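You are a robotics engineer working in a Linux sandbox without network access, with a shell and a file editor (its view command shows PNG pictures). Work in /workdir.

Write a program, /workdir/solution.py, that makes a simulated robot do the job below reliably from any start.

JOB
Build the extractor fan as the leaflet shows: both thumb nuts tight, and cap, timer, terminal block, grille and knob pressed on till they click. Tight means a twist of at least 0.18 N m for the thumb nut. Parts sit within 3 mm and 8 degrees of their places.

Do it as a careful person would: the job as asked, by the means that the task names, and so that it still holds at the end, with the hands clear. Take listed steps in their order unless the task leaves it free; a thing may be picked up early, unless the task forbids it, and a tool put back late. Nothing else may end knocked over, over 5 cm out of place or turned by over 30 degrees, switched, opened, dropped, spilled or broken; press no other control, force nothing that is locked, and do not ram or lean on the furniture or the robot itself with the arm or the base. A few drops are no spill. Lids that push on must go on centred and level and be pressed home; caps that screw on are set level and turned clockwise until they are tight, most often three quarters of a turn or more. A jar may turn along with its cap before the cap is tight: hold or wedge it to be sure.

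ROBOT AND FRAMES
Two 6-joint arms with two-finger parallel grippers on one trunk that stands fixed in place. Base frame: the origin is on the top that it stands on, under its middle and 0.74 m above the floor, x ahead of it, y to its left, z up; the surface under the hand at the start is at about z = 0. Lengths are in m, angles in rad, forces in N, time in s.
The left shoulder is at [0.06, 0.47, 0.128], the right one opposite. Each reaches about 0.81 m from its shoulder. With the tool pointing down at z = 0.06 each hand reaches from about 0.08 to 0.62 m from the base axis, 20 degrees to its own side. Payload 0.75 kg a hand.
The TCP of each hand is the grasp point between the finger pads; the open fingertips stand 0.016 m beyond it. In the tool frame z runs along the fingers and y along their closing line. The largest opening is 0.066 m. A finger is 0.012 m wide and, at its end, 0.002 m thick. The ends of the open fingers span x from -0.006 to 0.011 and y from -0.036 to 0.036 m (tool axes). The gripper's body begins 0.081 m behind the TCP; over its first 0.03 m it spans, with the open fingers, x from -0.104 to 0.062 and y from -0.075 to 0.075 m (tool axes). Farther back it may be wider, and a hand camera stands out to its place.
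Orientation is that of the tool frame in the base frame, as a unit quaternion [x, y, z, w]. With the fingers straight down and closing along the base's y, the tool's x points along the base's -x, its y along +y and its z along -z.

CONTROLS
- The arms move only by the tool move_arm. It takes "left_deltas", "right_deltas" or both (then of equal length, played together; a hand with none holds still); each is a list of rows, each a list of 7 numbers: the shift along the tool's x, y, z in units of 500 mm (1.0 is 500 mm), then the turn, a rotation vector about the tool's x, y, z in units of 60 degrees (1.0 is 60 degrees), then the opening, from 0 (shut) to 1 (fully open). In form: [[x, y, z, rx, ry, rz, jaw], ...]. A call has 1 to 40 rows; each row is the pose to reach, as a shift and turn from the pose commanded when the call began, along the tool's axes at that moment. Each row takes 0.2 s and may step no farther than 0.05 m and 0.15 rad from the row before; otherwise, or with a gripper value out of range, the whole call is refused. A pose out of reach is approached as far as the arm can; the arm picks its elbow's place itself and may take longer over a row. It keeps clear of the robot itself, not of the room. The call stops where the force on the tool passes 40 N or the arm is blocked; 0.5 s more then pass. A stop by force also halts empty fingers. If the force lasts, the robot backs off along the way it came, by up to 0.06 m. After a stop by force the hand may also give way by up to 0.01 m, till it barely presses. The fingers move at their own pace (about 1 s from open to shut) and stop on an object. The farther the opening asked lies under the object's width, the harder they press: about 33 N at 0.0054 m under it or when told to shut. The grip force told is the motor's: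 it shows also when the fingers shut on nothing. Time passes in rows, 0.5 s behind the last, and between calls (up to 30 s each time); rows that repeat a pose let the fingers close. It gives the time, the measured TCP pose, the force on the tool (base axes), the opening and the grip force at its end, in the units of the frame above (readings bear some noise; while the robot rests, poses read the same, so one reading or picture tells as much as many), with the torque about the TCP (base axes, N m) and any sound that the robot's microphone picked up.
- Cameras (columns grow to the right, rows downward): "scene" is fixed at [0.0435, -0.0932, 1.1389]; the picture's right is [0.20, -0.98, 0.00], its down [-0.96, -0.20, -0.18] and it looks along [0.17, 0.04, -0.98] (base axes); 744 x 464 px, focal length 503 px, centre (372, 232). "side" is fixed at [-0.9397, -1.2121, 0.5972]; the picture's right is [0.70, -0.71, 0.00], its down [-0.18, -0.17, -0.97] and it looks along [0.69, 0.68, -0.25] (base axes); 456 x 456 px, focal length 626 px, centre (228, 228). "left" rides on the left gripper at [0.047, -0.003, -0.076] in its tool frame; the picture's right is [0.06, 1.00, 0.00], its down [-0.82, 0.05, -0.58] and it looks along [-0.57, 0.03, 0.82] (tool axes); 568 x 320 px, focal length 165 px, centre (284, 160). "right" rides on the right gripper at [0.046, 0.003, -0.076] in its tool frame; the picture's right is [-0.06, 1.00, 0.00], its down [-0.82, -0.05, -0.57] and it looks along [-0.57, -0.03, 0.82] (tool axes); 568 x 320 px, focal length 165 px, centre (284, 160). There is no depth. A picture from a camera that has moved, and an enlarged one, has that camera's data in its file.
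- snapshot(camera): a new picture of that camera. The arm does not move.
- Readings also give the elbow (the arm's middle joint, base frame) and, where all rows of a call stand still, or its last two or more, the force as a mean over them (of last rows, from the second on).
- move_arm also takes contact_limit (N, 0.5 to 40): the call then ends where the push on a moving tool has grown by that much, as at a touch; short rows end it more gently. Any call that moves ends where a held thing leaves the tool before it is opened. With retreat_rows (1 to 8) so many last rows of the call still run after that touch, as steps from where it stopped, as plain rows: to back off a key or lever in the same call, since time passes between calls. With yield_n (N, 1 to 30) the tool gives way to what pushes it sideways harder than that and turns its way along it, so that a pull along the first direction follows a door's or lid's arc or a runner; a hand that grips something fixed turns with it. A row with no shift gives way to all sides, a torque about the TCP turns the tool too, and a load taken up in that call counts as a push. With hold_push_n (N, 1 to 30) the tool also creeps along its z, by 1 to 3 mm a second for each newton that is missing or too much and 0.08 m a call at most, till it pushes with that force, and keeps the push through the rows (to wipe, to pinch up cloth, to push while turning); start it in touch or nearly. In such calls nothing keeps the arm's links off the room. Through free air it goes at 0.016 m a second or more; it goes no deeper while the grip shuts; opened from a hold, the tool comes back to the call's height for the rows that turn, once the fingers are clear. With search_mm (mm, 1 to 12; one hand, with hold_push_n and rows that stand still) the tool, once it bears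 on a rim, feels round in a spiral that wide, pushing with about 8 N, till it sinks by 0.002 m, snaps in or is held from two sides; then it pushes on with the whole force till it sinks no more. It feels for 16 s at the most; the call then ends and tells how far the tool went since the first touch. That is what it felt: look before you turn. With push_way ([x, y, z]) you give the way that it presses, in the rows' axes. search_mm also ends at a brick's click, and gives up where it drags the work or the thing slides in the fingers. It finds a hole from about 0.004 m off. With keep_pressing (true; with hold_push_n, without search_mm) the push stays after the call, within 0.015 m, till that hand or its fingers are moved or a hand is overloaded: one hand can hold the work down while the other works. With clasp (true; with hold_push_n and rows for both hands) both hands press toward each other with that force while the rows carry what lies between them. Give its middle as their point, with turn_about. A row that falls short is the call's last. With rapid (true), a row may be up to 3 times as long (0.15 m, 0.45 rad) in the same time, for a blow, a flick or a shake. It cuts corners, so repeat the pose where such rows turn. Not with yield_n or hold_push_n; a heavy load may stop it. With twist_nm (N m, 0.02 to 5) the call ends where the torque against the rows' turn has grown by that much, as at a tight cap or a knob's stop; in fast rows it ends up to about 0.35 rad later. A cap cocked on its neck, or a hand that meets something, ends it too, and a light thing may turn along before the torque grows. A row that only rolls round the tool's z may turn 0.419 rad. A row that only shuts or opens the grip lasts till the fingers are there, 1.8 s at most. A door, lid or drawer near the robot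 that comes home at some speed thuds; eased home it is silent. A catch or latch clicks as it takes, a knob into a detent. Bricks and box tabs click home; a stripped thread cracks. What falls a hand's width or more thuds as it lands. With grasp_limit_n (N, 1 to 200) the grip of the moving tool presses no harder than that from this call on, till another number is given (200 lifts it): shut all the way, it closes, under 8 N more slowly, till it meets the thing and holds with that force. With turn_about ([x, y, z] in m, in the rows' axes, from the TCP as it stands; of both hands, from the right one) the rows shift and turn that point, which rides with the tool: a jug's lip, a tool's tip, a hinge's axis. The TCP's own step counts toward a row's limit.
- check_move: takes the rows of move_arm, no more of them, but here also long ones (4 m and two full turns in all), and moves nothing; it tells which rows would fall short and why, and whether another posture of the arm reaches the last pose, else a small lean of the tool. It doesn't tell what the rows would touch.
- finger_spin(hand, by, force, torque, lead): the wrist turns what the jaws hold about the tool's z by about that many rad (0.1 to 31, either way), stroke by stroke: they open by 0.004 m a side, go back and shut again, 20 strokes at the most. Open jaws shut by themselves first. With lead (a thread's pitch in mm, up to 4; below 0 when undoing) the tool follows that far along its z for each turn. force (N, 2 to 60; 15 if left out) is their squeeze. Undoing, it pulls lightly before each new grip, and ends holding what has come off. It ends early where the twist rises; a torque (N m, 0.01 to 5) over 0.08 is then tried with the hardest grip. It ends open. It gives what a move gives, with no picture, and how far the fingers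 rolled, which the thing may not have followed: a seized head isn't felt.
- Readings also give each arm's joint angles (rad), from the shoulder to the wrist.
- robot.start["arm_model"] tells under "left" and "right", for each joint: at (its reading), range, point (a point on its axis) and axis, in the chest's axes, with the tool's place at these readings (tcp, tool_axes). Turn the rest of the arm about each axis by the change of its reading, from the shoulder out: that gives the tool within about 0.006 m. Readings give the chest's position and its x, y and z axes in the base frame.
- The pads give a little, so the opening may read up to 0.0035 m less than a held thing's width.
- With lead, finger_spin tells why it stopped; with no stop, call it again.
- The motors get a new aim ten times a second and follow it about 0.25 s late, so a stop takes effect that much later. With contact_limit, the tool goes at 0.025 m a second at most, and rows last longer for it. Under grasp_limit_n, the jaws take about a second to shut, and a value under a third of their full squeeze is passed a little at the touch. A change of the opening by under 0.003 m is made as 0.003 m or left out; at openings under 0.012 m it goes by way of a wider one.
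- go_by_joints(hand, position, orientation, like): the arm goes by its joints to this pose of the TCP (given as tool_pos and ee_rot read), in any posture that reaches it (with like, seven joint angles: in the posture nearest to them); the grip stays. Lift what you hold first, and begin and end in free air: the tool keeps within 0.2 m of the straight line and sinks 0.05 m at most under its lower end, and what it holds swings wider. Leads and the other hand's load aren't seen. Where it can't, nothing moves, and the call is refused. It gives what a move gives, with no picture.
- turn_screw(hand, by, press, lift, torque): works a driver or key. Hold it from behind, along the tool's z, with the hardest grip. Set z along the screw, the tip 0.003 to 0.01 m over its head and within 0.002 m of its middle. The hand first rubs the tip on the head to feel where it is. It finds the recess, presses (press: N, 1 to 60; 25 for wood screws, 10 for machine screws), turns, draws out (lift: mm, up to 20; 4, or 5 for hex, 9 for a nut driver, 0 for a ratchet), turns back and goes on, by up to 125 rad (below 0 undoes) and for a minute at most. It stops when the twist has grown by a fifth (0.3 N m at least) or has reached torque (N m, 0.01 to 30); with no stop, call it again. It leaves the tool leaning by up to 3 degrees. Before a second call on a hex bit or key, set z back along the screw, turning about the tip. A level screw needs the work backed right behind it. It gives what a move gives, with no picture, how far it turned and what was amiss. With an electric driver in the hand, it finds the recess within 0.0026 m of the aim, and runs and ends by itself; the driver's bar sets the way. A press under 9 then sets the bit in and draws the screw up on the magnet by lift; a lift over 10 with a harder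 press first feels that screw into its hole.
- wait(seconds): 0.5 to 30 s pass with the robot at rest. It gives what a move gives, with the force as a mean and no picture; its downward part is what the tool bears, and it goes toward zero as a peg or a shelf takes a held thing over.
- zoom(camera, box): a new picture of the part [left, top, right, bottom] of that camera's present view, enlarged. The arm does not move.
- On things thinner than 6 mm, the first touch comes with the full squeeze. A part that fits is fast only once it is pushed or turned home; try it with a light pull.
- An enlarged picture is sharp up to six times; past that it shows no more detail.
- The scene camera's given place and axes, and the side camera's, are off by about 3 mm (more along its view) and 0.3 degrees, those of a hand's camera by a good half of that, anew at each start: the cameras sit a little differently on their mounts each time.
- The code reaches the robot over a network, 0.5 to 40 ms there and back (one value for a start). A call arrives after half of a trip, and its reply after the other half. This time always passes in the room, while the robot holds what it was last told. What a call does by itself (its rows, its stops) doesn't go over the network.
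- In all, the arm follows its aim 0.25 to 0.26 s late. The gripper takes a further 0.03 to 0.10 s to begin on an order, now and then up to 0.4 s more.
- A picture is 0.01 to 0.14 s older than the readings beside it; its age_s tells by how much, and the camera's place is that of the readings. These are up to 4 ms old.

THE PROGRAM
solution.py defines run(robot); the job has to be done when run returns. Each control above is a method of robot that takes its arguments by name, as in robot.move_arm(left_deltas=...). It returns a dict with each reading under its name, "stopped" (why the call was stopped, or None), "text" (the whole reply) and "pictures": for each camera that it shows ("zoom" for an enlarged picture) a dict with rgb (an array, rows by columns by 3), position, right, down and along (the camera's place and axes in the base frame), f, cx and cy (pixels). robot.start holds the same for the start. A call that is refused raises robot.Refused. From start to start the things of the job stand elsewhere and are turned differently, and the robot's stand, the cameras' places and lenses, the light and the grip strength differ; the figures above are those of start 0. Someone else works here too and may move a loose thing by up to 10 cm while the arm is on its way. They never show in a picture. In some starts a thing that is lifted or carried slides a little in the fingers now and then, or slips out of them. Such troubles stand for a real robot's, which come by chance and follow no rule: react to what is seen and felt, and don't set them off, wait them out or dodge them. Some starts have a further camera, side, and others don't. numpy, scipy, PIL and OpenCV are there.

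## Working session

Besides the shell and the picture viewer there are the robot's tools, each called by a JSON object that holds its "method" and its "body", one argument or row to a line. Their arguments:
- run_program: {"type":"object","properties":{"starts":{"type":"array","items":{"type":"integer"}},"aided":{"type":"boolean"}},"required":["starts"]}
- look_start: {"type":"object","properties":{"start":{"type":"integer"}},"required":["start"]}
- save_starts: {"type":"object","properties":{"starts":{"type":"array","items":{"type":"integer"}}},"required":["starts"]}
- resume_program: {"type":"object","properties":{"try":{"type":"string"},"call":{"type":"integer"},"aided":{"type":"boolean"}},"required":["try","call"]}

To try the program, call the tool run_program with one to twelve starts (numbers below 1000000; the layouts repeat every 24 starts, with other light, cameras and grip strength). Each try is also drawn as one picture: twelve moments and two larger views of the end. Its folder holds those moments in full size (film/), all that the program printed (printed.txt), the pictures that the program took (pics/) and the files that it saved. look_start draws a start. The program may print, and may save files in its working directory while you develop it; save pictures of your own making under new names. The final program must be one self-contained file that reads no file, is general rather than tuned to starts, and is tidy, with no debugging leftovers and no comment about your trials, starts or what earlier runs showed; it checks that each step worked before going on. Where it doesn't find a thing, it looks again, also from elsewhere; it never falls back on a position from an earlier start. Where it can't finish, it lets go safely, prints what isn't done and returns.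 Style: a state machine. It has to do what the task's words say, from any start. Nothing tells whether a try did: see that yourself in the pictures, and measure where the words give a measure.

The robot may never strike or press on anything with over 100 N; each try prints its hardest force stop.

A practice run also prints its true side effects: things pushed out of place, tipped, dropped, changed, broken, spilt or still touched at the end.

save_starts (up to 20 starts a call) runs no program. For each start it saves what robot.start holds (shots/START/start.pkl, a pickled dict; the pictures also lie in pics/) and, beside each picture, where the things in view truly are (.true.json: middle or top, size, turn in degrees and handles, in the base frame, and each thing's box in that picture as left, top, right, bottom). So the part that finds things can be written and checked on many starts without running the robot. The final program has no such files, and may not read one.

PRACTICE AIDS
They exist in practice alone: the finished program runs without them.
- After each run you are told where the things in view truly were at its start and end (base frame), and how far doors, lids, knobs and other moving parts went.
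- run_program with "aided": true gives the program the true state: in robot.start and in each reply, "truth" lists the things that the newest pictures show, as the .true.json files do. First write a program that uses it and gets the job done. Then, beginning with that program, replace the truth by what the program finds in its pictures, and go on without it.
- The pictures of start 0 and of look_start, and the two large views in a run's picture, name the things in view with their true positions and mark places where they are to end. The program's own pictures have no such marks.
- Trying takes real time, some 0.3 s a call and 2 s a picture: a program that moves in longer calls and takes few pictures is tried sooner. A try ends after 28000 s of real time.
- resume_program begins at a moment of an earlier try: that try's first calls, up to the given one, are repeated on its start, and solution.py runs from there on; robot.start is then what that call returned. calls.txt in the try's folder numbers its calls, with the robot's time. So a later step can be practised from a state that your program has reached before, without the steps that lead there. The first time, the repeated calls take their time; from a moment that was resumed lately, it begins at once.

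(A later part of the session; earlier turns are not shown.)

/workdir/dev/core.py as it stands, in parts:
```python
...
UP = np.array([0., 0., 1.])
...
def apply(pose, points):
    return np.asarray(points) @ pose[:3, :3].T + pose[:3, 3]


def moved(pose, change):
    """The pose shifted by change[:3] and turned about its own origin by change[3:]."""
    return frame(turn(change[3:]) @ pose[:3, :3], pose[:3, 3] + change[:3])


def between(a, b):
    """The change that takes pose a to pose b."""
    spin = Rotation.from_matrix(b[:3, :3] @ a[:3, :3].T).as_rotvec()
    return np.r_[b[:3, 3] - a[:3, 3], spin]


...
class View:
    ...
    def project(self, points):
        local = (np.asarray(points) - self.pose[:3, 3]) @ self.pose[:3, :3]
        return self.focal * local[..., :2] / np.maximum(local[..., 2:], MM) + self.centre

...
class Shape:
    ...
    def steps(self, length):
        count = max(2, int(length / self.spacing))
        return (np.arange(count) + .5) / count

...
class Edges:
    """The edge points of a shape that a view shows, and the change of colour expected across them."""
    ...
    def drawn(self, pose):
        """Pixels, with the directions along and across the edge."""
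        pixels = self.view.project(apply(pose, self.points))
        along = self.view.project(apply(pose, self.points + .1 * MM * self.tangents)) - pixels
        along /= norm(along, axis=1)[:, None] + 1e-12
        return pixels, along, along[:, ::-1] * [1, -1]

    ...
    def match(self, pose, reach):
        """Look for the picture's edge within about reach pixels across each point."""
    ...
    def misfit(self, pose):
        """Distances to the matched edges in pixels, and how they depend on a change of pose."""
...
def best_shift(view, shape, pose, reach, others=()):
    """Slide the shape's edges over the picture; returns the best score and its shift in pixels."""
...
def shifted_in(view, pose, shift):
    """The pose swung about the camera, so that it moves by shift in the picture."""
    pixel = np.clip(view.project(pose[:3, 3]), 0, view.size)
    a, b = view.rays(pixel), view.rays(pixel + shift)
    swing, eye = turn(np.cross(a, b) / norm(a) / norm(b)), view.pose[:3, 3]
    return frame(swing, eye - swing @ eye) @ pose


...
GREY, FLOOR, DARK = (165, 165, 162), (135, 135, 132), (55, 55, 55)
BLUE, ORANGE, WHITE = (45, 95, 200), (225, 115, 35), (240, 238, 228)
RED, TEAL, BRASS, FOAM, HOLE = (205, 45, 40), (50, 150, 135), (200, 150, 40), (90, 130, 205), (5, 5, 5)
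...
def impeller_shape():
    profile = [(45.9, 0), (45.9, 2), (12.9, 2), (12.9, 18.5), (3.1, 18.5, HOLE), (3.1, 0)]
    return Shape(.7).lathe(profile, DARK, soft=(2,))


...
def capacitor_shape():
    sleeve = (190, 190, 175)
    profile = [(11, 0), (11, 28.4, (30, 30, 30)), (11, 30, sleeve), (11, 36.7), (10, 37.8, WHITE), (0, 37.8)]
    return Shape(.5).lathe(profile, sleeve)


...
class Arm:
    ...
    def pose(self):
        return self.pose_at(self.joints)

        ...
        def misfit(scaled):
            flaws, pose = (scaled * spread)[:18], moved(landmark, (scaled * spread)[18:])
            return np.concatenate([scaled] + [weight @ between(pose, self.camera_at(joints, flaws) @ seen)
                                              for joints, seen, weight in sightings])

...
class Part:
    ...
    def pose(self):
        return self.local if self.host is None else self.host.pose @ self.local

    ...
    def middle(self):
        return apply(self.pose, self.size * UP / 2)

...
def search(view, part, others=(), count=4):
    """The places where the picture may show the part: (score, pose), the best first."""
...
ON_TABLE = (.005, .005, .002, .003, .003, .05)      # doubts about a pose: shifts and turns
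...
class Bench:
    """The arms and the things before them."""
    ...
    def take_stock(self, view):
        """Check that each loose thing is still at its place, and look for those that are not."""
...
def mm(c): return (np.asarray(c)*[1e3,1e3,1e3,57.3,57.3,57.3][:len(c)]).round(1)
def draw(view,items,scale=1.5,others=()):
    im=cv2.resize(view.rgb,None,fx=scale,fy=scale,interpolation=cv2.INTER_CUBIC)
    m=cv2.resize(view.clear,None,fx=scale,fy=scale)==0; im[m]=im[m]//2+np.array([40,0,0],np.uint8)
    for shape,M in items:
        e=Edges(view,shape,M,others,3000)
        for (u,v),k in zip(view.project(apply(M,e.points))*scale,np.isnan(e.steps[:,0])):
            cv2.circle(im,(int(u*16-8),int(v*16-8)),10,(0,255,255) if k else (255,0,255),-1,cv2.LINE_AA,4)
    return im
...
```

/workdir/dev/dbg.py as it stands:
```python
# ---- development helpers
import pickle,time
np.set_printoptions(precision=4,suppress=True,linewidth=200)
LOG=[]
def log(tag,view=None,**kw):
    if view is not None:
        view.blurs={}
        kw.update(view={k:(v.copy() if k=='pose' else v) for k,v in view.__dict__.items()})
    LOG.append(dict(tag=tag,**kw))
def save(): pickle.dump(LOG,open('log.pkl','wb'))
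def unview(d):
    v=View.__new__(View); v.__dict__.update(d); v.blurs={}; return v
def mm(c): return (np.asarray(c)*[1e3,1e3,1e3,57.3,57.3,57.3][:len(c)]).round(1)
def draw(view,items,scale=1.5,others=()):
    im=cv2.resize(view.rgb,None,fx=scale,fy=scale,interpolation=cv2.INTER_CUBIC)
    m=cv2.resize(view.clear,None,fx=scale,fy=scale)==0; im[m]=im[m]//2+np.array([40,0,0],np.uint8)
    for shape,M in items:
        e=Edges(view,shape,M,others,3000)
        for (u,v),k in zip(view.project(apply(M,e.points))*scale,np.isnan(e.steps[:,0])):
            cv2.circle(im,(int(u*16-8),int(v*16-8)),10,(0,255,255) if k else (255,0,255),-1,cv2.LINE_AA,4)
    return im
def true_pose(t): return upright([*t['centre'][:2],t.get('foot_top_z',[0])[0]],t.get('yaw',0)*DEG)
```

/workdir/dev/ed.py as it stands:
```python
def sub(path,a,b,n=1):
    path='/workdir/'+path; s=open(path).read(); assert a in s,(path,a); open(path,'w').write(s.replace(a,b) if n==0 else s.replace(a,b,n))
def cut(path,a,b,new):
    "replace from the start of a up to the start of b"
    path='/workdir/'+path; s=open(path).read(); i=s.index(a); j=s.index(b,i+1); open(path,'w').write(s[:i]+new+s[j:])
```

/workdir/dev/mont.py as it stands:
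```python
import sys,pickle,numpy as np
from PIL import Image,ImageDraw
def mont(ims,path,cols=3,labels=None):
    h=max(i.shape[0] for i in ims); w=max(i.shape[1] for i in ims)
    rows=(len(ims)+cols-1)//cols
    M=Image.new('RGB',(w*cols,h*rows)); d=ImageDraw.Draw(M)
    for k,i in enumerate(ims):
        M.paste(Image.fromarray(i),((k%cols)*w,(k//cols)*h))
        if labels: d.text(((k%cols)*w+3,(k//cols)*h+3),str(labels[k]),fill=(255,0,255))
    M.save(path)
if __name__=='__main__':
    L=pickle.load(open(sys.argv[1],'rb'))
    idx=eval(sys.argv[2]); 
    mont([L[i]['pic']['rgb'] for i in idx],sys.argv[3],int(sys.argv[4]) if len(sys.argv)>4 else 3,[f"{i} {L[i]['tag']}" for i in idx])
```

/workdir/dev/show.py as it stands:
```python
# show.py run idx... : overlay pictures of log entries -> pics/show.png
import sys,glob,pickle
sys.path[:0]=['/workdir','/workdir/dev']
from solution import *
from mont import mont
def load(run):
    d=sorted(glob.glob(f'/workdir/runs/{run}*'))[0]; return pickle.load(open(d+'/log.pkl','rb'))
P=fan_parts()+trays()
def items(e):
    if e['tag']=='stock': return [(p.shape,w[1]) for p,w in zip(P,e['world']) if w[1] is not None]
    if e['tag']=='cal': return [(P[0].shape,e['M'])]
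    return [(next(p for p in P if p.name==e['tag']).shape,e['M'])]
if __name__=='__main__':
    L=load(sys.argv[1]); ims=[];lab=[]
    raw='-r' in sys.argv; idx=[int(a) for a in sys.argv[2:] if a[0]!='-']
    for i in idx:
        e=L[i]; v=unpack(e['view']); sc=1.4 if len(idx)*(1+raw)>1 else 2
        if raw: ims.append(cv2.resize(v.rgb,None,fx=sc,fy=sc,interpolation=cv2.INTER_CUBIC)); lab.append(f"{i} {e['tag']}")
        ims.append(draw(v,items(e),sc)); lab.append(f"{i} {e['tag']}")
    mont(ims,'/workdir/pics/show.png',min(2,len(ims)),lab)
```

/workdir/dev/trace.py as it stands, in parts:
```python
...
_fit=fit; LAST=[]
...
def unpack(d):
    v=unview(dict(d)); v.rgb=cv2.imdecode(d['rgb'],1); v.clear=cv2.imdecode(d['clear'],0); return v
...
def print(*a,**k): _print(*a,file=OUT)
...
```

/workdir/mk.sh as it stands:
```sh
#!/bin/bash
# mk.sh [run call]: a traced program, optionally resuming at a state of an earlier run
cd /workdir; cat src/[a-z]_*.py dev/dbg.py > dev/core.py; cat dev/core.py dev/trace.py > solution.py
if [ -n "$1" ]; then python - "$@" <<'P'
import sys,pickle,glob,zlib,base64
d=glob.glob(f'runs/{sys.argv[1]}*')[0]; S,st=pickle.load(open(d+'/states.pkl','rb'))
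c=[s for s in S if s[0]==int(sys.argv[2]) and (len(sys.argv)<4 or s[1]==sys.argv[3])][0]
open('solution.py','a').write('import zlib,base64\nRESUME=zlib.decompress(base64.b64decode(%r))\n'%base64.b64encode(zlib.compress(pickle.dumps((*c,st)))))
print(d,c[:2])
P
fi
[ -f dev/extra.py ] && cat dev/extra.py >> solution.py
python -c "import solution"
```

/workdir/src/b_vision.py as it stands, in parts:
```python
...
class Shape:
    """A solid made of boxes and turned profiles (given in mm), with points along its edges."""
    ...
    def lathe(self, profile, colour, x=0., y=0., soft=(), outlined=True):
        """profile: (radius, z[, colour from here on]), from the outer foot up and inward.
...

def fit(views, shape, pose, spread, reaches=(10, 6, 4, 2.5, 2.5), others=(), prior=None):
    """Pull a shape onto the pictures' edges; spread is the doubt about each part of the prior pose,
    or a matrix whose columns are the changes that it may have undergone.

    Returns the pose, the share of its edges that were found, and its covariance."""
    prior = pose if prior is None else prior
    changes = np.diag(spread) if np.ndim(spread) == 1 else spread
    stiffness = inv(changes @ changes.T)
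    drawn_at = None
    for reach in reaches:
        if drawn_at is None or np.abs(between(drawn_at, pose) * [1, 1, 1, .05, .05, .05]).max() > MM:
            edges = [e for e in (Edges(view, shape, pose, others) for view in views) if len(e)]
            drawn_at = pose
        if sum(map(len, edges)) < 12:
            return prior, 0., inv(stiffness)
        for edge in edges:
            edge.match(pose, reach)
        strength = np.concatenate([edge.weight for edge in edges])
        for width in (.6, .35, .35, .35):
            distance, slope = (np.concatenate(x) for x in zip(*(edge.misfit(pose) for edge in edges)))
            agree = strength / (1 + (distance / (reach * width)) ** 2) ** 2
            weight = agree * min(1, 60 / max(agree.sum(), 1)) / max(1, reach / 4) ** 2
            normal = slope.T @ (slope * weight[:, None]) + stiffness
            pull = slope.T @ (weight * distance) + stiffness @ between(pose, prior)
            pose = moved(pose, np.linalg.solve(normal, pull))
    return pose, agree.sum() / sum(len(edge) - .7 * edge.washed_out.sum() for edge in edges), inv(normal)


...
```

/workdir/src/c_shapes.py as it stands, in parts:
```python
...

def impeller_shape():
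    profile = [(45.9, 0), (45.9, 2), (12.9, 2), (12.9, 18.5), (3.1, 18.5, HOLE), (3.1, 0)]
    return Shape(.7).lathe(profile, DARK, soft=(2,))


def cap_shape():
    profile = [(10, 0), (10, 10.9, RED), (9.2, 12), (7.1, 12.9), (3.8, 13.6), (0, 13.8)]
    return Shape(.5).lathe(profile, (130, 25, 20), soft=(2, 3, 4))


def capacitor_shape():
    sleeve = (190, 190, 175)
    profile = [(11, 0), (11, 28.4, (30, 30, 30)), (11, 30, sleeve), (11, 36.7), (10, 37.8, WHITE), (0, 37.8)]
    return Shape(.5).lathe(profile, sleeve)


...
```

```bash
cd /workdir && sed -n '/124. survey/,+8p' runs/028_start2/trace.txt | cut -c1-150; cat > dev/show2.py <<'P'
# show2.py run:idx[r] ... : overlays from several runs
import sys; sys.path[:0]=['/workdir/dev']
from show import *
import functools
ld=functools.cache(load); ims=[];lab=[]
for a in sys.argv[1:]:
    run,i=a.split(':'); raw=i.endswith('r'); e=ld(run)[int(i.rstrip('r'))]; v=unpack(e['view']); sc=795/v.rgb.shape[1]
    im=cv2.resize(v.rgb,None,fx=sc,fy=sc,interpolation=cv2.INTER_CUBIC) if raw else draw(v,items(e),sc)
    ims.append(im); lab.append(f"{a} {e['tag']}")
h=max(i.shape[0] for i in ims); w=max(i.shape[1] for i in ims)
ims=[np.pad(i,((0,h-i.shape[0]),(0,w-i.shape[1]),(0,0))) for i in ims]
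mont(ims,'/workdir/pics/show.png',min(2,len(ims)),lab)
P
python dev/show2.py 028_start2:11 028_start2:39 028_start5:73r 028_start5:73 028_start6:71r 028_start6:71
```

```text
[124] survey impeller t=226
    stock 38 []
[126] inspect impeller t=232
    rec 39 impeller 0.18 [-1.5 -0.8  9.2] tilt 0
impeller: it is not where it was seen
[128] recover impeller t=234
[128] survey impeller t=234
    stock 40 [('impeller', None)]
impeller: it is not in sight
```

View /workdir/pics/show.png

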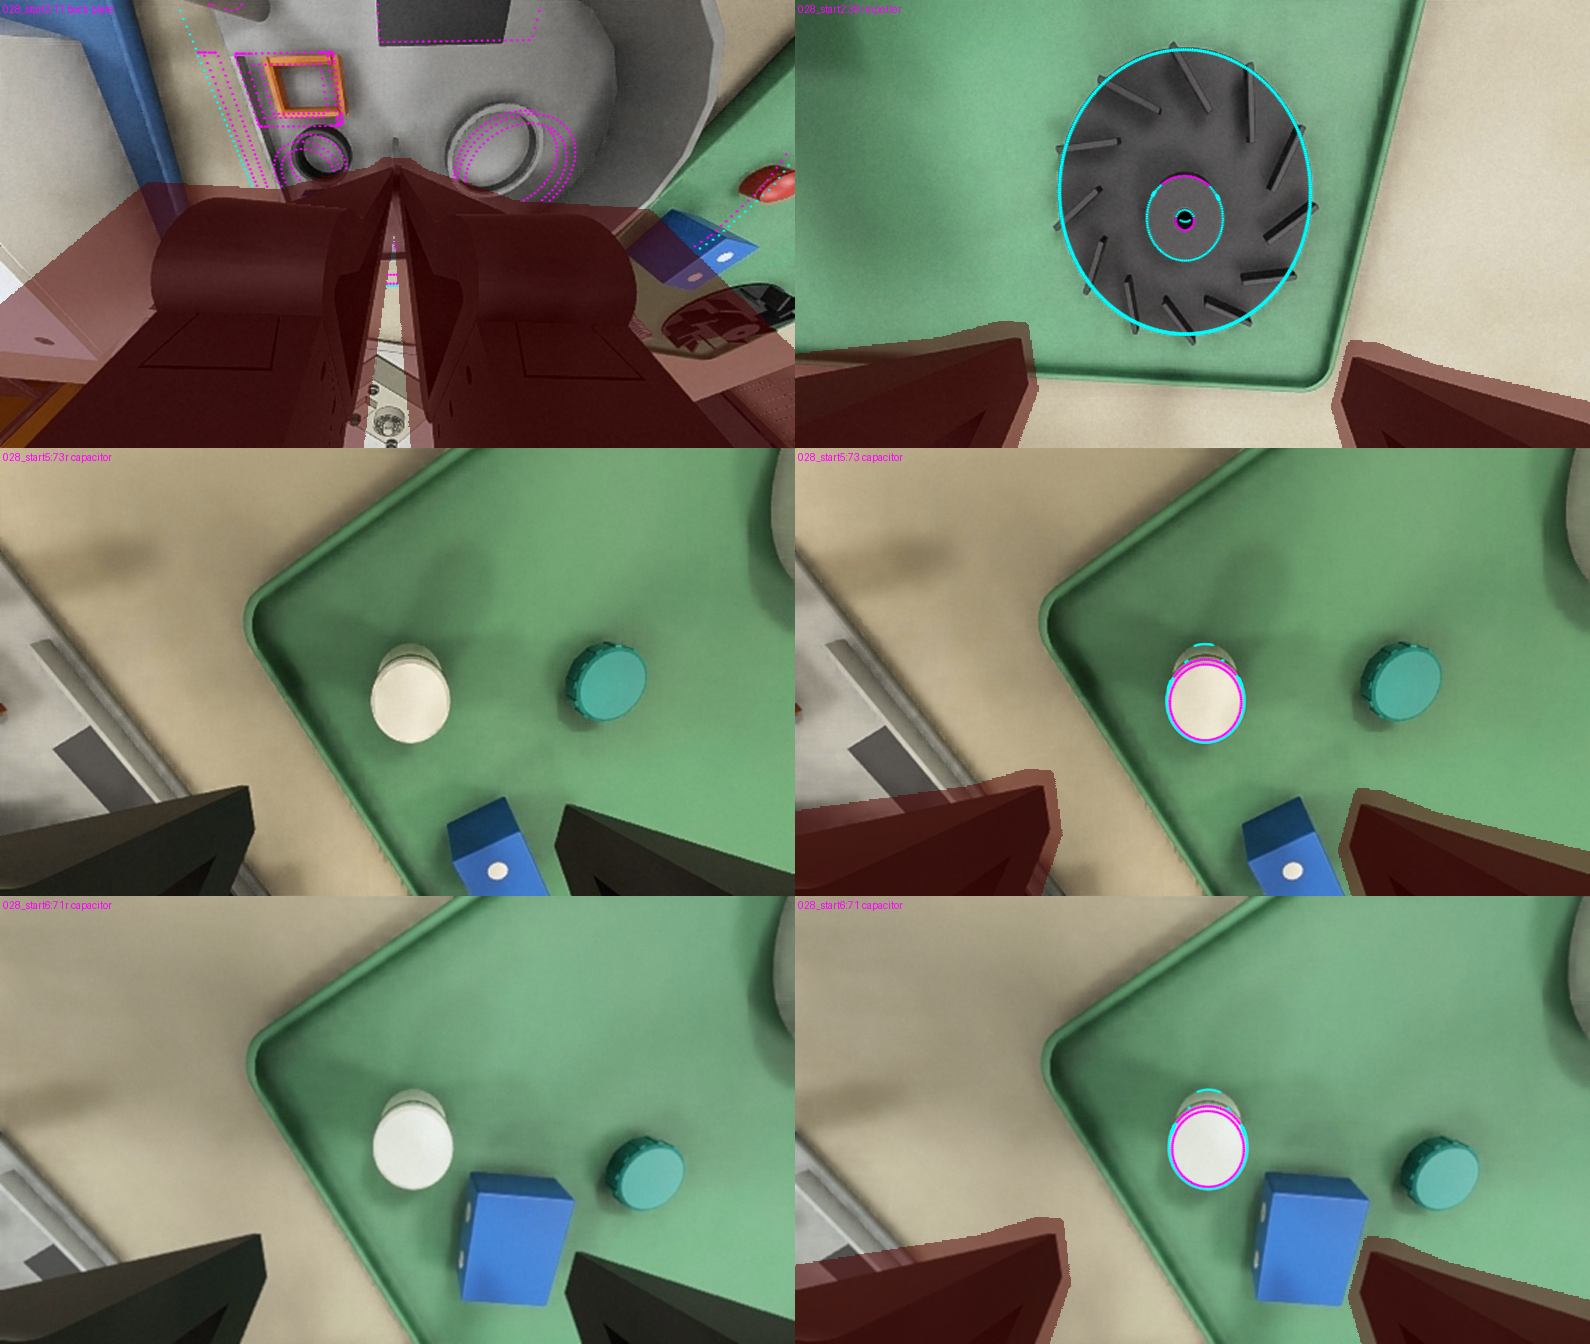

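```bash
cd /workdir && python - <<'P'
import sys; sys.path[:0]=['/workdir/dev']
from show import *
import builtins; print=builtins.print
for run,i in (('028_start5',73),('028_start6',71),('028_start2',39)):
    e=load(run)[i]; v=unpack(e['view']); sh=items(e)[0][0]; M=e['M']
    E=Edges(v,sh,M); E.match(M,5); d,_=E.misfit(M)
    px=E.drawn(M); out=np.sign(((px[0]-px[0].mean(0))*px[2]).sum(1))
    print(run,'px/mm %.1f'%(v.focal/norm(v.pose[:3,3]-M[:3,3])/1e3),mm(M[:3,3]))
    r=np.hypot(*E.points[:,:2].T)
    for key in sorted(set(zip((r*1e3).round(1),(E.points[:,2]*1e3).round(1)))):
        k=((r*1e3).round(1)==key[0])&((E.points[:,2]*1e3).round(1)==key[1])
        if k.sum()>5: print('  ',key[0],key[1],k.sum(),'w %.2f'%E.weight[k].mean(),'d %.2f +- %.2f'%(np.median((d*out)[k]),(d*out)[k].std()),'nan %.1f'%np.isnan(E.steps[k,0]).mean())
P
```

```text
028_start5 px/mm 1.9 [280.1 270.9   3.9]
   10.0 37.8 125 w 0.98 d 2.44 +- 1.02 nan 0.0
   11.0 0.0 13 w 0.90 d 0.21 +- 0.07 nan 1.0
   11.0 36.7 138 w 0.99 d 0.57 +- 0.37 nan 0.7
028_start6 px/mm 1.9 [267.1 324.7   4.1]
   10.0 37.8 125 w 0.99 d 2.85 +- 0.98 nan 0.0
   11.0 0.0 16 w 0.91 d 0.32 +- 0.13 nan 1.0
   11.0 36.7 138 w 0.98 d 0.60 +- 0.41 nan 0.7
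028_start2 px/mm 1.7 [412.7 412.8   3.7]
   3.1 0.0 6 w 0.92 d 0.29 +- 1.27 nan 1.0
   3.1 18.5 27 w 1.00 d -0.13 +- 0.20 nan 0.4
   12.9 18.5 115 w 0.93 d -0.88 +- 0.51 nan 0.8
   45.9 0.0 411 w 0.96 d 1.68 +- 0.72 nan 1.0
   45.9 2.0 411 w 0.97 d 0.78 +- 0.65 nan 1.0
```

```bash
cd /workdir && cat > dev/t19.py <<'P'
import sys; sys.path[:0]=['/workdir/dev']
from show import *
import builtins, solution; print=builtins.print
rng=np.random.default_rng(int(sys.argv[1])); out=[]
def rec(v,sh,M,others):
    E=Edges(v,sh,M,others)
    if len(E)<12: return None
    E.match(M,2.5); d,_=E.misfit(M)
    return dict(d=d,w=E.weight,blank=E.washed_out,nan=np.isnan(E.steps[:,0]),ppm=v.focal/norm(v.pose[:3,3]-apply(M,E.points.mean(0)))/1e3)
for run in sys.argv[2:]:
    L=load(run)
    for i,e in enumerate(L):
        if e['tag'] in('stock','cal') or (run=='028_start1' and 90<i<len(L)-70) or (run=='028_start4' and i>85): continue
        v=unpack(e['view']); k=e.get('i',next(j for j,p in enumerate(P) if p.name==e['tag'])); p=P[k]
        if p.soft and 'load' in e: continue
        others=[(q.shape,w[1]) for q,w in zip(P[:13],e['world']) if w[1] is not None and q.name!=p.name and norm(w[1][:3,3]-e['M'][:3,3])<.15]
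        r=rec(v,p.shape,e['M'],others)
        kind='rec' if 'rec' in e else 'load' if 'load' in e else 'see'
        if r: out.append(dict(r,pos=True,run=run,i=i,name=p.name,kind=kind))
        a=rng.uniform(0,7); M=moved(e['M'],np.r_[np.cos(a),np.sin(a),0,0,0,0]*rng.uniform(.02,.045))
        g=shifted_in(v,M,best_shift(v,p.shape,M,.012*v.focal/norm(v.pose[:3,3]-M[:3,3]),others)[1])
        M=solution._fit([v],p.shape,g,ON_TABLE,others=others,prior=M)[0]
        if norm((M-e['M'])[:3,3])>.005:
            r=rec(v,p.shape,M,others)
            if r: out.append(dict(r,pos=False,run=run,i=i,name=p.name,kind=kind))
pickle.dump(out,open(f'/tmp/sc{sys.argv[1]}.pkl','wb'))
P
(python dev/t19.py 1 028_start1 028_start2 028_start5 027 &  python dev/t19.py 2 028_start3 028_start4 028_start6; wait); cat > dev/t20.py <<'P'
import pickle,numpy as np
D=pickle.load(open('/tmp/sc1.pkl','rb'))+pickle.load(open('/tmp/sc2.pkl','rb'))
def sc(f): return lambda r:(r['w']*f(r)).sum()/(len(r['d'])-.7*r['blank'].sum())
F={'old':sc(lambda r:1/(1+(r['d']/.875)**2)**2),
   '1.3':sc(lambda r:1/(1+(r['d']/1.3)**4)),
   '2':sc(lambda r:1/(1+(r['d']/2)**4)),
   'mm.6':sc(lambda r:1/(1+(r['d']/np.clip(.6*r['ppm'],1,2.5))**4)),
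   'mm1':sc(lambda r:1/(1+(r['d']/np.clip(1*r['ppm'],1,2.5))**4))}
for n in dict.fromkeys(r['name'] for r in D):
    s='%-15s'%n
    for k,f in F.items():
        p=[f(r) for r in D if r['name']==n and r['pos']]; q=[f(r) for r in D if r['name']==n and not r['pos']]
        s+=' | %s %.2f %.2f/%.2f %.2f'%(k,np.percentile(p,10),min(p),max(q),np.percentile(q,85))
    print(s,len(p))
P
python dev/t20.py
```

```text
back plate      | old 0.52 0.06/0.32 0.17 | 1.3 0.70 0.14/0.43 0.26 | 2 0.75 0.22/0.51 0.31 | mm.6 0.65 0.10/0.39 0.23 | mm1 0.68 0.18/0.45 0.25 111
motor           | old 0.35 0.34/0.23 0.15 | 1.3 0.58 0.56/0.35 0.26 | 2 0.69 0.64/0.45 0.33 | mm.6 0.61 0.60/0.35 0.30 | mm1 0.73 0.68/0.46 0.37 40
impeller        | old 0.38 0.26/0.26 0.18 | 1.3 0.69 0.56/0.39 0.31 | 2 0.79 0.76/0.46 0.40 | mm.6 0.61 0.45/0.37 0.29 | mm1 0.78 0.72/0.45 0.40 32
cap             | old 0.56 0.49/0.48 0.21 | 1.3 0.71 0.66/0.57 0.34 | 2 0.74 0.70/0.61 0.43 | mm.6 0.75 0.72/0.63 0.48 | mm1 0.75 0.72/0.63 0.48 30
terminal block  | old 0.48 0.02/0.71 0.26 | 1.3 0.71 0.04/0.88 0.35 | 2 0.80 0.05/0.95 0.37 | mm.6 0.81 0.05/0.97 0.39 | mm1 0.81 0.05/0.97 0.39 134
capacitor       | old 0.11 0.09/0.24 0.16 | 1.3 0.20 0.17/0.34 0.25 | 2 0.25 0.21/0.39 0.30 | mm.6 0.21 0.18/0.37 0.29 | mm1 0.27 0.23/0.44 0.30 17
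timer           | old 0.60 0.53/0.29 0.24 | 1.3 0.84 0.64/0.38 0.30 | 2 0.89 0.67/0.42 0.32 | mm.6 0.89 0.70/0.43 0.32 | mm1 0.90 0.70/0.43 0.34 23
hood            | old 0.53 0.45/0.37 0.28 | 1.3 0.64 0.61/0.38 0.33 | 2 0.68 0.64/0.40 0.36 | mm.6 0.60 0.59/0.38 0.32 | mm1 0.65 0.61/0.38 0.33 46
filter pad      | old 0.31 0.21/0.09 0.07 | 1.3 0.53 0.51/0.14 0.13 | 2 0.61 0.60/0.18 0.17 | mm.6 0.54 0.46/0.16 0.16 | mm1 0.62 0.61/0.20 0.19 8
knob            | old 0.43 0.42/0.10 0.09 | 1.3 0.59 0.58/0.18 0.16 | 2 0.62 0.61/0.23 0.21 | mm.6 0.63 0.62/0.23 0.20 | mm1 0.63 0.62/0.24 0.24 6
grille          | old 0.56 0.50/0.11 0.10 | 1.3 0.72 0.65/0.21 0.18 | 2 0.78 0.72/0.28 0.26 | mm.6 0.73 0.66/0.19 0.18 | mm1 0.80 0.74/0.28 0.25 6
thumb nut       | old 0.41 0.38/0.36 0.10 | 1.3 0.54 0.51/0.50 0.15 | 2 0.61 0.56/0.57 0.19 | mm.6 0.64 0.57/0.55 0.20 | mm1 0.64 0.57/0.61 0.22 34
```

```bash
cd /workdir && python - <<'P'
import sys; sys.path[:0]=['/workdir/dev']
from ed import *
sub('src/b_vision.py',"    return pose, agree.sum() / sum(len(edge) - .7 * edge.washed_out.sum() for edge in edges), inv(normal)",
"""    found = (strength / (1 + (distance / tolerance) ** 4)).sum()
    return pose, found / sum(len(edge) - .7 * edge.washed_out.sum() for edge in edges), inv(normal)""")
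sub('src/b_vision.py',"others=(), prior=None):","others=(), prior=None, tolerance=1.6):")
P
./mk.sh; python - <<'P'
import sys; sys.path[:0]=['/workdir/dev']
from show import *
import builtins, solution; print=builtins.print
E=[(r,i,e) for r in('028_start1','028_start3','028_start5','028_start6','028_start2') for i,e in enumerate(load(r)) if e['tag'] in('capacitor','impeller')]
sl=(190,190,175)
V={'capacitor':[capacitor_shape()]+[Shape(.5).lathe([(r, 0), (r, 28.4, (30, 30, 30)), (r, 30, sl), (r, h, WHITE), (0, h)], sl) for r,h in((11,37.4),(11.1,37.4),(11.2,37.2))],
 'impeller':[impeller_shape()]+[Shape(.7).lathe([(r, h), (12.9, h), (12.9, 18.5), (3.1, 18.5, HOLE), (3.1, 0)], DARK, soft=(1,)) for r,h in((46,2),(46.3,2),(46.3,1.3))]}
for r,i,e in E:
    if e['tag']=='impeller' and r not in('028_start2','028_start3'): continue
    v=unpack(e['view']); s=f"{r[-1]} {i} {e['tag'][:3]} {'rec' if 'rec' in e else 'load' if 'load' in e else 'see'} z={e['M'][2,3]*1e3:.1f}"
    for sh in V[e['tag']]:
        M,sc,_=solution._fit([v],sh,e['M'],ON_TABLE); s+=' | %.2f %s'%(sc,mm(between(e['M'],M)[:3]))
    print(s)
P
```

```text
1 851 cap rec z=0.7 | 0.67 [-0.1  0.   0.5] | 0.93 [-0.2  0.1 -0.2] | 0.93 [ 0.  -0.  -1.3] | 0.93 [ 0.2 -0.1 -2.2]
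1 852 cap see z=0.7 | 0.75 [ 0. -0.  0.] | 0.83 [ 0.2 -0.1 -0.9] | 0.84 [ 0.4 -0.4 -1.9] | 0.85 [ 0.6 -0.6 -2.5]
1 853 cap load z=29.0 | 0.70 [-0. -0. -0.] | 0.73 [ 0.3 -0.4 -1.4] | 0.73 [ 0.5 -0.5 -1.9] | 0.73 [ 0.6 -0.6 -2.1]
1 854 cap load z=123.0 | 0.74 [-0.  0. -0.] | 0.81 [ 0.3 -0.3 -1.5] | 0.80 [ 0.4 -0.6 -2.1] | 0.81 [ 0.5 -0.7 -2.3]
1 857 cap load z=27.4 | 0.70 [ 0.  -0.  -0.1] | 0.79 [ 0.3 -0.3 -1.5] | 0.79 [ 0.4 -0.6 -2. ] | 0.79 [ 0.5 -0.7 -2.2]
1 859 cap see z=6.2 | 0.80 [-0.  0.  0.] | 0.83 [-0.   0.  -0.6] | 0.83 [ 0.2 -0.3 -1.7] | 0.85 [ 0.4 -0.7 -2.6]
3 36 imp rec z=4.6 | 0.88 [-0.1 -0.   1.5] | 0.89 [-0.  -0.   0.1] | 0.90 [ 0.1  0.  -1.1] | 0.90 [ 0.1  0.  -0.5]
3 37 imp see z=5.2 | 0.82 [0. 0. 0.] | 0.82 [ 0.1  0.  -0.4] | 0.84 [ 0.4  0.  -1.3] | 0.82 [ 0.4  0.  -0.6]
3 38 imp load z=32.3 | 0.83 [0. 0. 0.] | 0.80 [ 0.1  0.  -0.3] | 0.80 [ 0.4  0.  -0.8] | 0.79 [ 0.4  0.  -0.3]
3 39 imp load z=122.4 | 0.84 [-0.  0. -0.] | 0.83 [ 0.  -0.1 -0.3] | 0.83 [ 0.2 -0.4 -0.9] | 0.82 [ 0.1 -0.3 -0.5]
3 42 imp load z=71.2 | 0.78 [-0. -0. -0.] | 0.79 [ 0.  -0.1 -0.3] | 0.79 [ 0.2 -0.4 -0.9] | 0.78 [ 0.1 -0.3 -0.4]
3 44 imp load z=70.1 | 0.79 [-0.  0.  0.] | 0.79 [ 0.  -0.1 -0.3] | 0.79 [ 0.2 -0.4 -0.9] | 0.79 [ 0.1 -0.3 -0.4]
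3 46 imp see z=30.5 | 0.76 [0. 0. 0.] | 0.75 [ 0.1 -0.1 -0.4] | 0.76 [ 0.2 -0.4 -1.3] | 0.75 [ 0.2 -0.4 -0.6]
3 75 cap rec z=0.4 | 0.74 [-0.1  0.2  1.1] | 0.94 [-0.1  0.2  0.3] | 0.94 [ 0.  -0.  -0.8] | 0.94 [ 0.1 -0.2 -1.7]
3 76 cap see z=1.0 | 0.75 [ 0. -0.  0.] | 0.82 [ 0.2 -0.1 -0.9] | 0.82 [ 0.4 -0.3 -1.9] | 0.83 [ 0.6 -0.5 -2.5]
3 77 cap load z=29.6 | 0.71 [ 0. -0. -0.] | 0.71 [ 0.3 -0.3 -1.4] | 0.71 [ 0.5 -0.5 -1.9] | 0.71 [ 0.7 -0.6 -2.1]
3 78 cap load z=124.9 | 0.74 [ 0.  0. -0.] | 0.79 [ 0.3 -0.3 -1.3] | 0.79 [ 0.5 -0.6 -1.9] | 0.80 [ 0.5 -0.7 -2.1]
3 81 cap load z=29.8 | 0.70 [-0.  0.  0.] | 0.72 [ 0.3 -0.4 -1.5] | 0.73 [ 0.5 -0.6 -1.9] | 0.76 [ 0.5 -0.8 -2.1]
3 83 cap see z=7.0 | 0.81 [-0.   0.   0.1] | 0.81 [-0.1  0.1 -0.5] | 0.81 [ 0.1 -0.2 -1.5] | 0.84 [ 0.4 -0.6 -2.4]
5 73 cap rec z=3.9 | 0.75 [-0.5  0.2  2.5] | 0.97 [-0.6  0.3  1.8] | 0.97 [-0.3  0.1  0.7] | 0.97 [-0.1  0.1 -0.2]
5 75 cap rec z=0.5 | 0.25 [-0.1  0.1  0.2] | 0.25 [-0.6 -0.7 -0.5] | 0.25 [-0.3 -0.9 -0.9] | 0.26 [ 0.1 -1.2 -1.4]
5 77 cap rec z=-0.0 | 0.19 [ 1.1 -0.4 -1.5] | 0.16 [ 1.7 -0.9 -2.9] | 0.16 [ 1.7 -0.8 -3. ] | 0.16 [ 1.9 -0.8 -3.2]
6 71 cap rec z=4.1 | 0.66 [-0.6  0.3  2.7] | 0.97 [-0.6  0.3  1.9] | 0.97 [-0.4  0.2  0.8] | 0.97 [-0.2  0.1 -0.1]
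6 75 cap rec z=0.3 | 0.20 [ 0.1 -0.1 -0.3] | 0.23 [ 0.3 -0.  -0.6] | 0.23 [ 0.6  0.1 -0.8] | 0.23 [ 0.7  0.2 -0.8]
2 39 imp rec z=3.7 | 0.89 [-0.3 -0.   2.3] | 0.90 [-0.2 -0.   1.1] | 0.92 [-0.1 -0.  -0.2] | 0.91 [-0.1 -0.   0.5]
```

```bash
cd /workdir && python - <<'P'
import sys; sys.path[:0]=['/workdir/dev']
from ed import *
cut('src/c_shapes.py','def impeller_shape','def cap_shape','''def impeller_shape():
    return Shape(.7).lathe([(46, 2), (12.9, 2), (12.9, 18.5), (3.1, 18.5, HOLE), (3.1, 0)], DARK, soft=(1,))


''')
sub('src/c_shapes.py',"(11, 36.7), (10, 37.8, WHITE), (0, 37.8)]","(11, 37.4, WHITE), (0, 37.4)]")
P
grep -h "^    !" runs/028*/trace.txt | sed 's/! [0-9]* //' | cut -c1-110 | sort | uniq -c; for s in 1 2 3 4 5 6; do echo start $s; grep "^    load" runs/028_start$s/trace.txt | python -c "
import sys,re
for l in sys.stdin:
    v=[float(x) for x in re.search(r'\[(.*)\]',l).group(1).split()]
    if max(map(abs,v[:3]))>2.5 or max(map(abs,v[3:]))>4: print(l.rstrip()[:110])
" | head -8; done; grep -B12 -A6 "left the tool" runs/028_start3/trace.txt | cut -c1-200 | head -30
```

```text
     11     ['heard: snap']
      1     ['stopped in row 3 (left hand): the force on the tool passed its limit at 46 N (the readings are from afte
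start 1
    load 30 motor 0.39 (0.46) [-1.3  0.   2.7  0.1  0.1 -0. ]
    load 58 terminal block 0.63 (0.84) [ 0.1  0.3  3.3 -0.   1.8 -0.2]
    load 562 terminal block 0.66 (0.87) [-0.  -0.7  3.1 -0.   2.1 -0.1]
    load 754 terminal block 0.74 (0.80) [ 0.3 -0.1  3.5  0.   0.9 -0.3]
    load 815 terminal block 0.60 (0.74) [ 0.  -0.1  3.4  0.1  1.7 -0.1]
    load 826 terminal block 0.75 (0.82) [ 0.4  0.1  2.8  0.   0.9 -0.1]
    load 832 terminal block 0.71 (0.63) [0.1 0.  2.8 0.  0.1 0.1]
    load 844 terminal block 0.53 (0.80) [ 0.2 -0.   3.1  0.1 -0.8 -0.1]
start 2
    load 13 back plate 0.16 (0.26) [ 1.5  3.4  8.1 -0.4 -1.1 -0.5]
start 3
    load 26 motor 0.46 (0.38) [ 0.9  0.4 -3.7 -0.1 -0.2  0. ]
    load 27 motor 0.44 (0.48) [-1.8  0.4  2.9  0.2  0.  -0. ]
start 4
    load 36 motor 0.34 (0.45) [ 0.1 -0.1 -0.3  0.1 -4.2  0.2]
    load 909 terminal block 0.75 (0.75) [-0.  -0.2  2.8  0.  -0.  -0.2]
    load 1142 terminal block 0.70 (0.86) [ 0.1 -0.3  2.8  0.   1.5  0.1]
    load 1203 terminal block 0.67 (0.82) [-0.1 -0.3  2.9 -0.   1.4  0.2]
    load 1328 terminal block 0.65 (0.85) [-0.1 -0.2  2.7  0.   2.1  0.5]
    load 1749 terminal block 0.68 (0.80) [0.1 0.1 2.7 0.  1.3 0.2]
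    load 1839 terminal block 0.62 (0.80) [-0.3 -0.3  3.1  0.1  2.   0.4]
    load 2199 terminal block 0.70 (0.76) [-0.2  0.1  2.6  0.   0.9  0.2]
start 5
    load 12 back plate 0.68 (0.68) [-0.2 -0.2  2.6  0.2  0.  -0.1]
start 6
 0.05 0.07 0.02 0.04 0.02 0.06 0.07    see 170 hood 0.70 [-0.6  1.3 -0.1  0.  -0.   0.7]
    see 171 thumb nut 0.40 0.40 [-0.  -0.  -0.9  0.   0.   0. ]
    settle 6 [-0.5  0.5 -0.   0.   0.1  0. ]
    grip 0.0258 32.8
 0.05 0.02 0.06 -0.01 0.03 0.03 0.08    see 172 hood 0.69 [ 0.1  0.2  0.2 -0.   0.   0.1]
    see 173 thumb nut 0.42 0.42 [-0.1  0.  -0.8  0.   0.   0. ]
    settle 6 [ 0.8 -0.4 -0.6  0.  -0.5 -0.2]
    grip 0.0252 32.7
 0.05 0.04 0.05 0.07 0.09 0.16 0.21    see 174 hood 0.69 [-0.2  0.4 -0.1  0.  -0.   0.2]
    see 175 thumb nut 0.41 0.41 [ 0.1 -0.1 -0.5  0.   0.   0. ]
    settle 6 [ 1.7 -2.7  2.3 -0.7 -0.4  0.2]
    grip 0.0252 33.4
 0.25 0.24 0.26 -0.03 0.15 -0.04    ! 816 ['stopped in row 3 (left hand): the held thing left the tool; the commanded pose is now the measured one']
thumb nut: stopped in row 3 (left hand): the held thing left the tool; the commanded pose is now the measured one
[816] recover thumb nut t=1375
[820] survey thumb nut t=1379
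    regain [-3.  19.   7.2  3.2 -2.1 -3.5]
    stock 176 [('thumb nut', None)]
[827] inspect thumb nut t=1393
    rec 177 thumb nut 0.00 [0.  0.  7.5] tilt 0
```

```bash
cd /workdir && ./mk.sh && cat > dev/t21.py <<'P'
# finder on the saved starts
import sys,json,time; sys.path[:0]=['/workdir/dev']
from core import *
class R0:
    class Refused(Exception): pass
NAMES={'back plate':'fan back plate','motor':'fan motor','cap':'spinner cap','timer':'timer module','hood':'fan hood','knob':'timer knob','grille':'round grille','green tray':'green parts tray','blue tray':'blue parts tray'}
import core
_s=core.search; SC={}
def search(view,part,*a,**k):
    r=_s(view,part,*a,**k); SC[id(part)]=r; return r
core.search=search
for s in map(int,sys.argv[1:]):
    r=R0(); r.start=pickle.load(open(f'/workdir/shots/{s}/start.pkl','rb')); B=Bench(r); t0=time.time()
    T=json.load(open(f'/workdir/shots/{s}/pics/000_scene.true.json')); T=T if isinstance(T,list) else T['things']
    B.take_stock(B.scene); out=f'{s:2d} {time.time()-t0:.0f}s'
    for p in B.parts+B.trays:
        tt=[t for t in T if t['name']==NAMES.get(p.name,p.name)]
        if not tt: out+=f' {p.name[:4]}:-'; continue
        def err(pose): return min(norm(apply(pose,p.size*UP/2)[:2]-t['centre'][:2]) for t in tt)
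        good=max([sc for sc,pose in SC.get(id(p),[]) if err(pose)<.018],default=0); bad=max([sc for sc,pose in SC.get(id(p),[]) if err(pose)>=.018],default=0)
        out+=f" {p.name[:4]}:{good*100:.0f}"+(f'/{bad*100:.0f}' if bad>.08 else '')+('' if p.known and err(p.pose)<.018 else '!!')
    print(out,flush=True)
P
(python dev/t21.py 0 1 2 3 4 5 6 7 8 9 & python dev/t21.py 10 11 12 13 14 15 16 17 18 19; wait) | sort -n
```

```text
 0 9s back:53/10 moto:61/26 impe:64/13 cap:71 term:66 capa:72/24 time:58/31 hood:75/21 thum:75/37 thum:59/37 filt:58/20 knob:54 gril:74 gree:49 blue:-
 1 9s back:30 moto:53/19 impe:35 cap:64 term:58 capa:41/29 time:49/19 hood:56/17 thum:38 thum:26/15 filt:40/16 knob:51 gril:54 gree:- blue:-
 2 11s back:38/8 moto:59/18 impe:26 cap:57 term:39 capa:58/19 time:38/16 hood:63/16 thum:50/28 thum:37/28 filt:51/11 knob:44 gril:66 gree:- blue:-
 3 9s back:57 moto:67/21 impe:72 cap:74 term:70 capa:66/31 time:75/29 hood:71/20 thum:67/36 thum:63/36 filt:58/20 knob:61 gril:66 gree:- blue:-
 4 10s back:31 moto:51/16 impe:22 cap:51 term:53 capa:49/18 time:43/23 hood:57/20 thum:29/19 thum:26/19 filt:39/19 knob:38 gril:58 gree:- blue:-
 5 10s back:55/9 moto:69/24 impe:76 cap:79 term:67 capa:86/24 time:61/31 hood:75/18 thum:80/24 thum:66/24 filt:65/20 knob:64 gril:70 gree:- blue:-
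 6 11s back:52/10 moto:68/26 impe:65/14 cap:72 term:44 capa:84/43 time:66/24 hood:71/22 thum:78/29 thum:71/29 filt:63/18 knob:56 gril:72 gree:- blue:-
 7 8s back:57 moto:65/19 impe:72 cap:71 term:65 capa:68/21 time:67/30 hood:73/20 thum:78/31 thum:77/31 filt:59/23 knob:61 gril:70 gree:59 blue:-
 8 11s back:59/12 moto:0/55!! impe:0/69!! cap:0/77!! term:66 capa:62/26 time:54/29 hood:71/17 thum:71/26 thum:65/26 filt:64/22 knob:60 gril:0/70!! gree:- blue:-
 9 10s back:55/11 moto:65/17 impe:70 cap:72 term:65 capa:67/23 time:66/30 hood:74/16 thum:67/28 thum:53/28 filt:67/23 knob:69 gril:72 gree:- blue:-
10 10s back:36/13 moto:50/16 impe:0!! cap:61 term:56 capa:55/24 time:43/20 hood:61/16 thum:36/24 thum:36/24 filt:49/15 knob:48 gril:55 gree:- blue:-
11 8s back:50 moto:61/16 impe:57 cap:73 term:68 capa:52/28 time:56/25 hood:68/16 thum:62/22 thum:58/22 filt:61/20 knob:62 gril:63 gree:- blue:-
12 8s back:53 moto:55/18 impe:64 cap:72 term:64 capa:73/23 time:60/31 hood:75/23 thum:77/33 thum:74/33 filt:57/23 knob:66 gril:73 gree:- blue:-
13 10s back:45/14 moto:70/17 impe:48 cap:69 term:71 capa:59/28 time:0/25!! hood:67/22 thum:59/26 thum:54/26 filt:50/22 knob:48 gril:65 gree:50 blue:-
14 8s back:55 moto:66/25 impe:75 cap:75 term:73 capa:82/23 time:58/33 hood:73/16 thum:74/25 thum:60/25 filt:69/19 knob:61 gril:71 gree:35 blue:-
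15 12s back:54/12 moto:62/26 impe:57/19 cap:72 term:71 capa:83/42 time:62/27 hood:70/18 thum:72/36 thum:72/36 filt:60/17 knob:52 gril:68/10 gree:- blue:-
16 8s back:56 moto:67/24 impe:71 cap:70 term:74 capa:72/26 time:72/31 hood:73/21 thum:75/36 thum:73/36 filt:55/25 knob:58 gril:71 gree:- blue:-
17 9s back:55 moto:67/24 impe:69 cap:72 term:71 capa:79/33 time:73/24 hood:56/28 thum:70/40 thum:62/40 filt:66/20 knob:67 gril:61 gree:38 blue:-
18 8s back:52 moto:62/21 impe:71/21 cap:76 term:75 capa:80/35 time:70/35 hood:72/17 thum:69/49 thum:0/49!! filt:58/23 knob:67 gril:75 gree:- blue:-
19 10s back:51/11 moto:67/21 impe:70 cap:71 term:70 capa:78/38 time:73/30 hood:75/20 thum:77/23 thum:75/23 filt:61/20 knob:60 gril:73/9 gree:- blue:-
```

```bash
cd /workdir && python - <<'P'
import sys,json; sys.path[:0]=['/workdir/dev']
from core import *
from mont import mont
class R0:
    class Refused(Exception): pass
ims=[]
for s in (8,13,18,4):
    r=R0(); r.start=pickle.load(open(f'/workdir/shots/{s}/start.pkl','rb')); B=Bench(r); B.take_stock(B.scene)
    v=B.scene; v.clear[:]=1
    im=draw(v,[(p.shape,p.pose) for p in B.parts+B.trays if p.known],2)
    c=v.project([.3,.1,0])*2; x,y=int(c[0])-400,int(c[1])-230
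    ims.append(im[y:y+460,max(x,0):max(x,0)+800])
    if s==8:
        T=json.load(open(f'/workdir/shots/{s}/pics/000_scene.true.json')); T=T if isinstance(T,list) else T['things']
        print([(t['name'],t['centre']) for t in T[:5]],[(p.name,p.middle.round(3)) for p in B.parts[:3]])
mont(ims,'pics/show.png',2)
P
```

```text
[('fan back plate', [0.384, 0.124, 0.04]), ('fan motor', [0.425, 0.335, 0.03]), ('impeller', [0.406, 0.467, 0.014]), ('capacitor', [0.18, 0.315, 0.019]), ('fan hood', [0.409, -0.132, 0.047])] [('back plate', array([0.386, 0.137, 0.04 ])), ('motor', array([0.43 , 0.353, 0.03 ])), ('impeller', array([0.41 , 0.486, 0.014]))]
```

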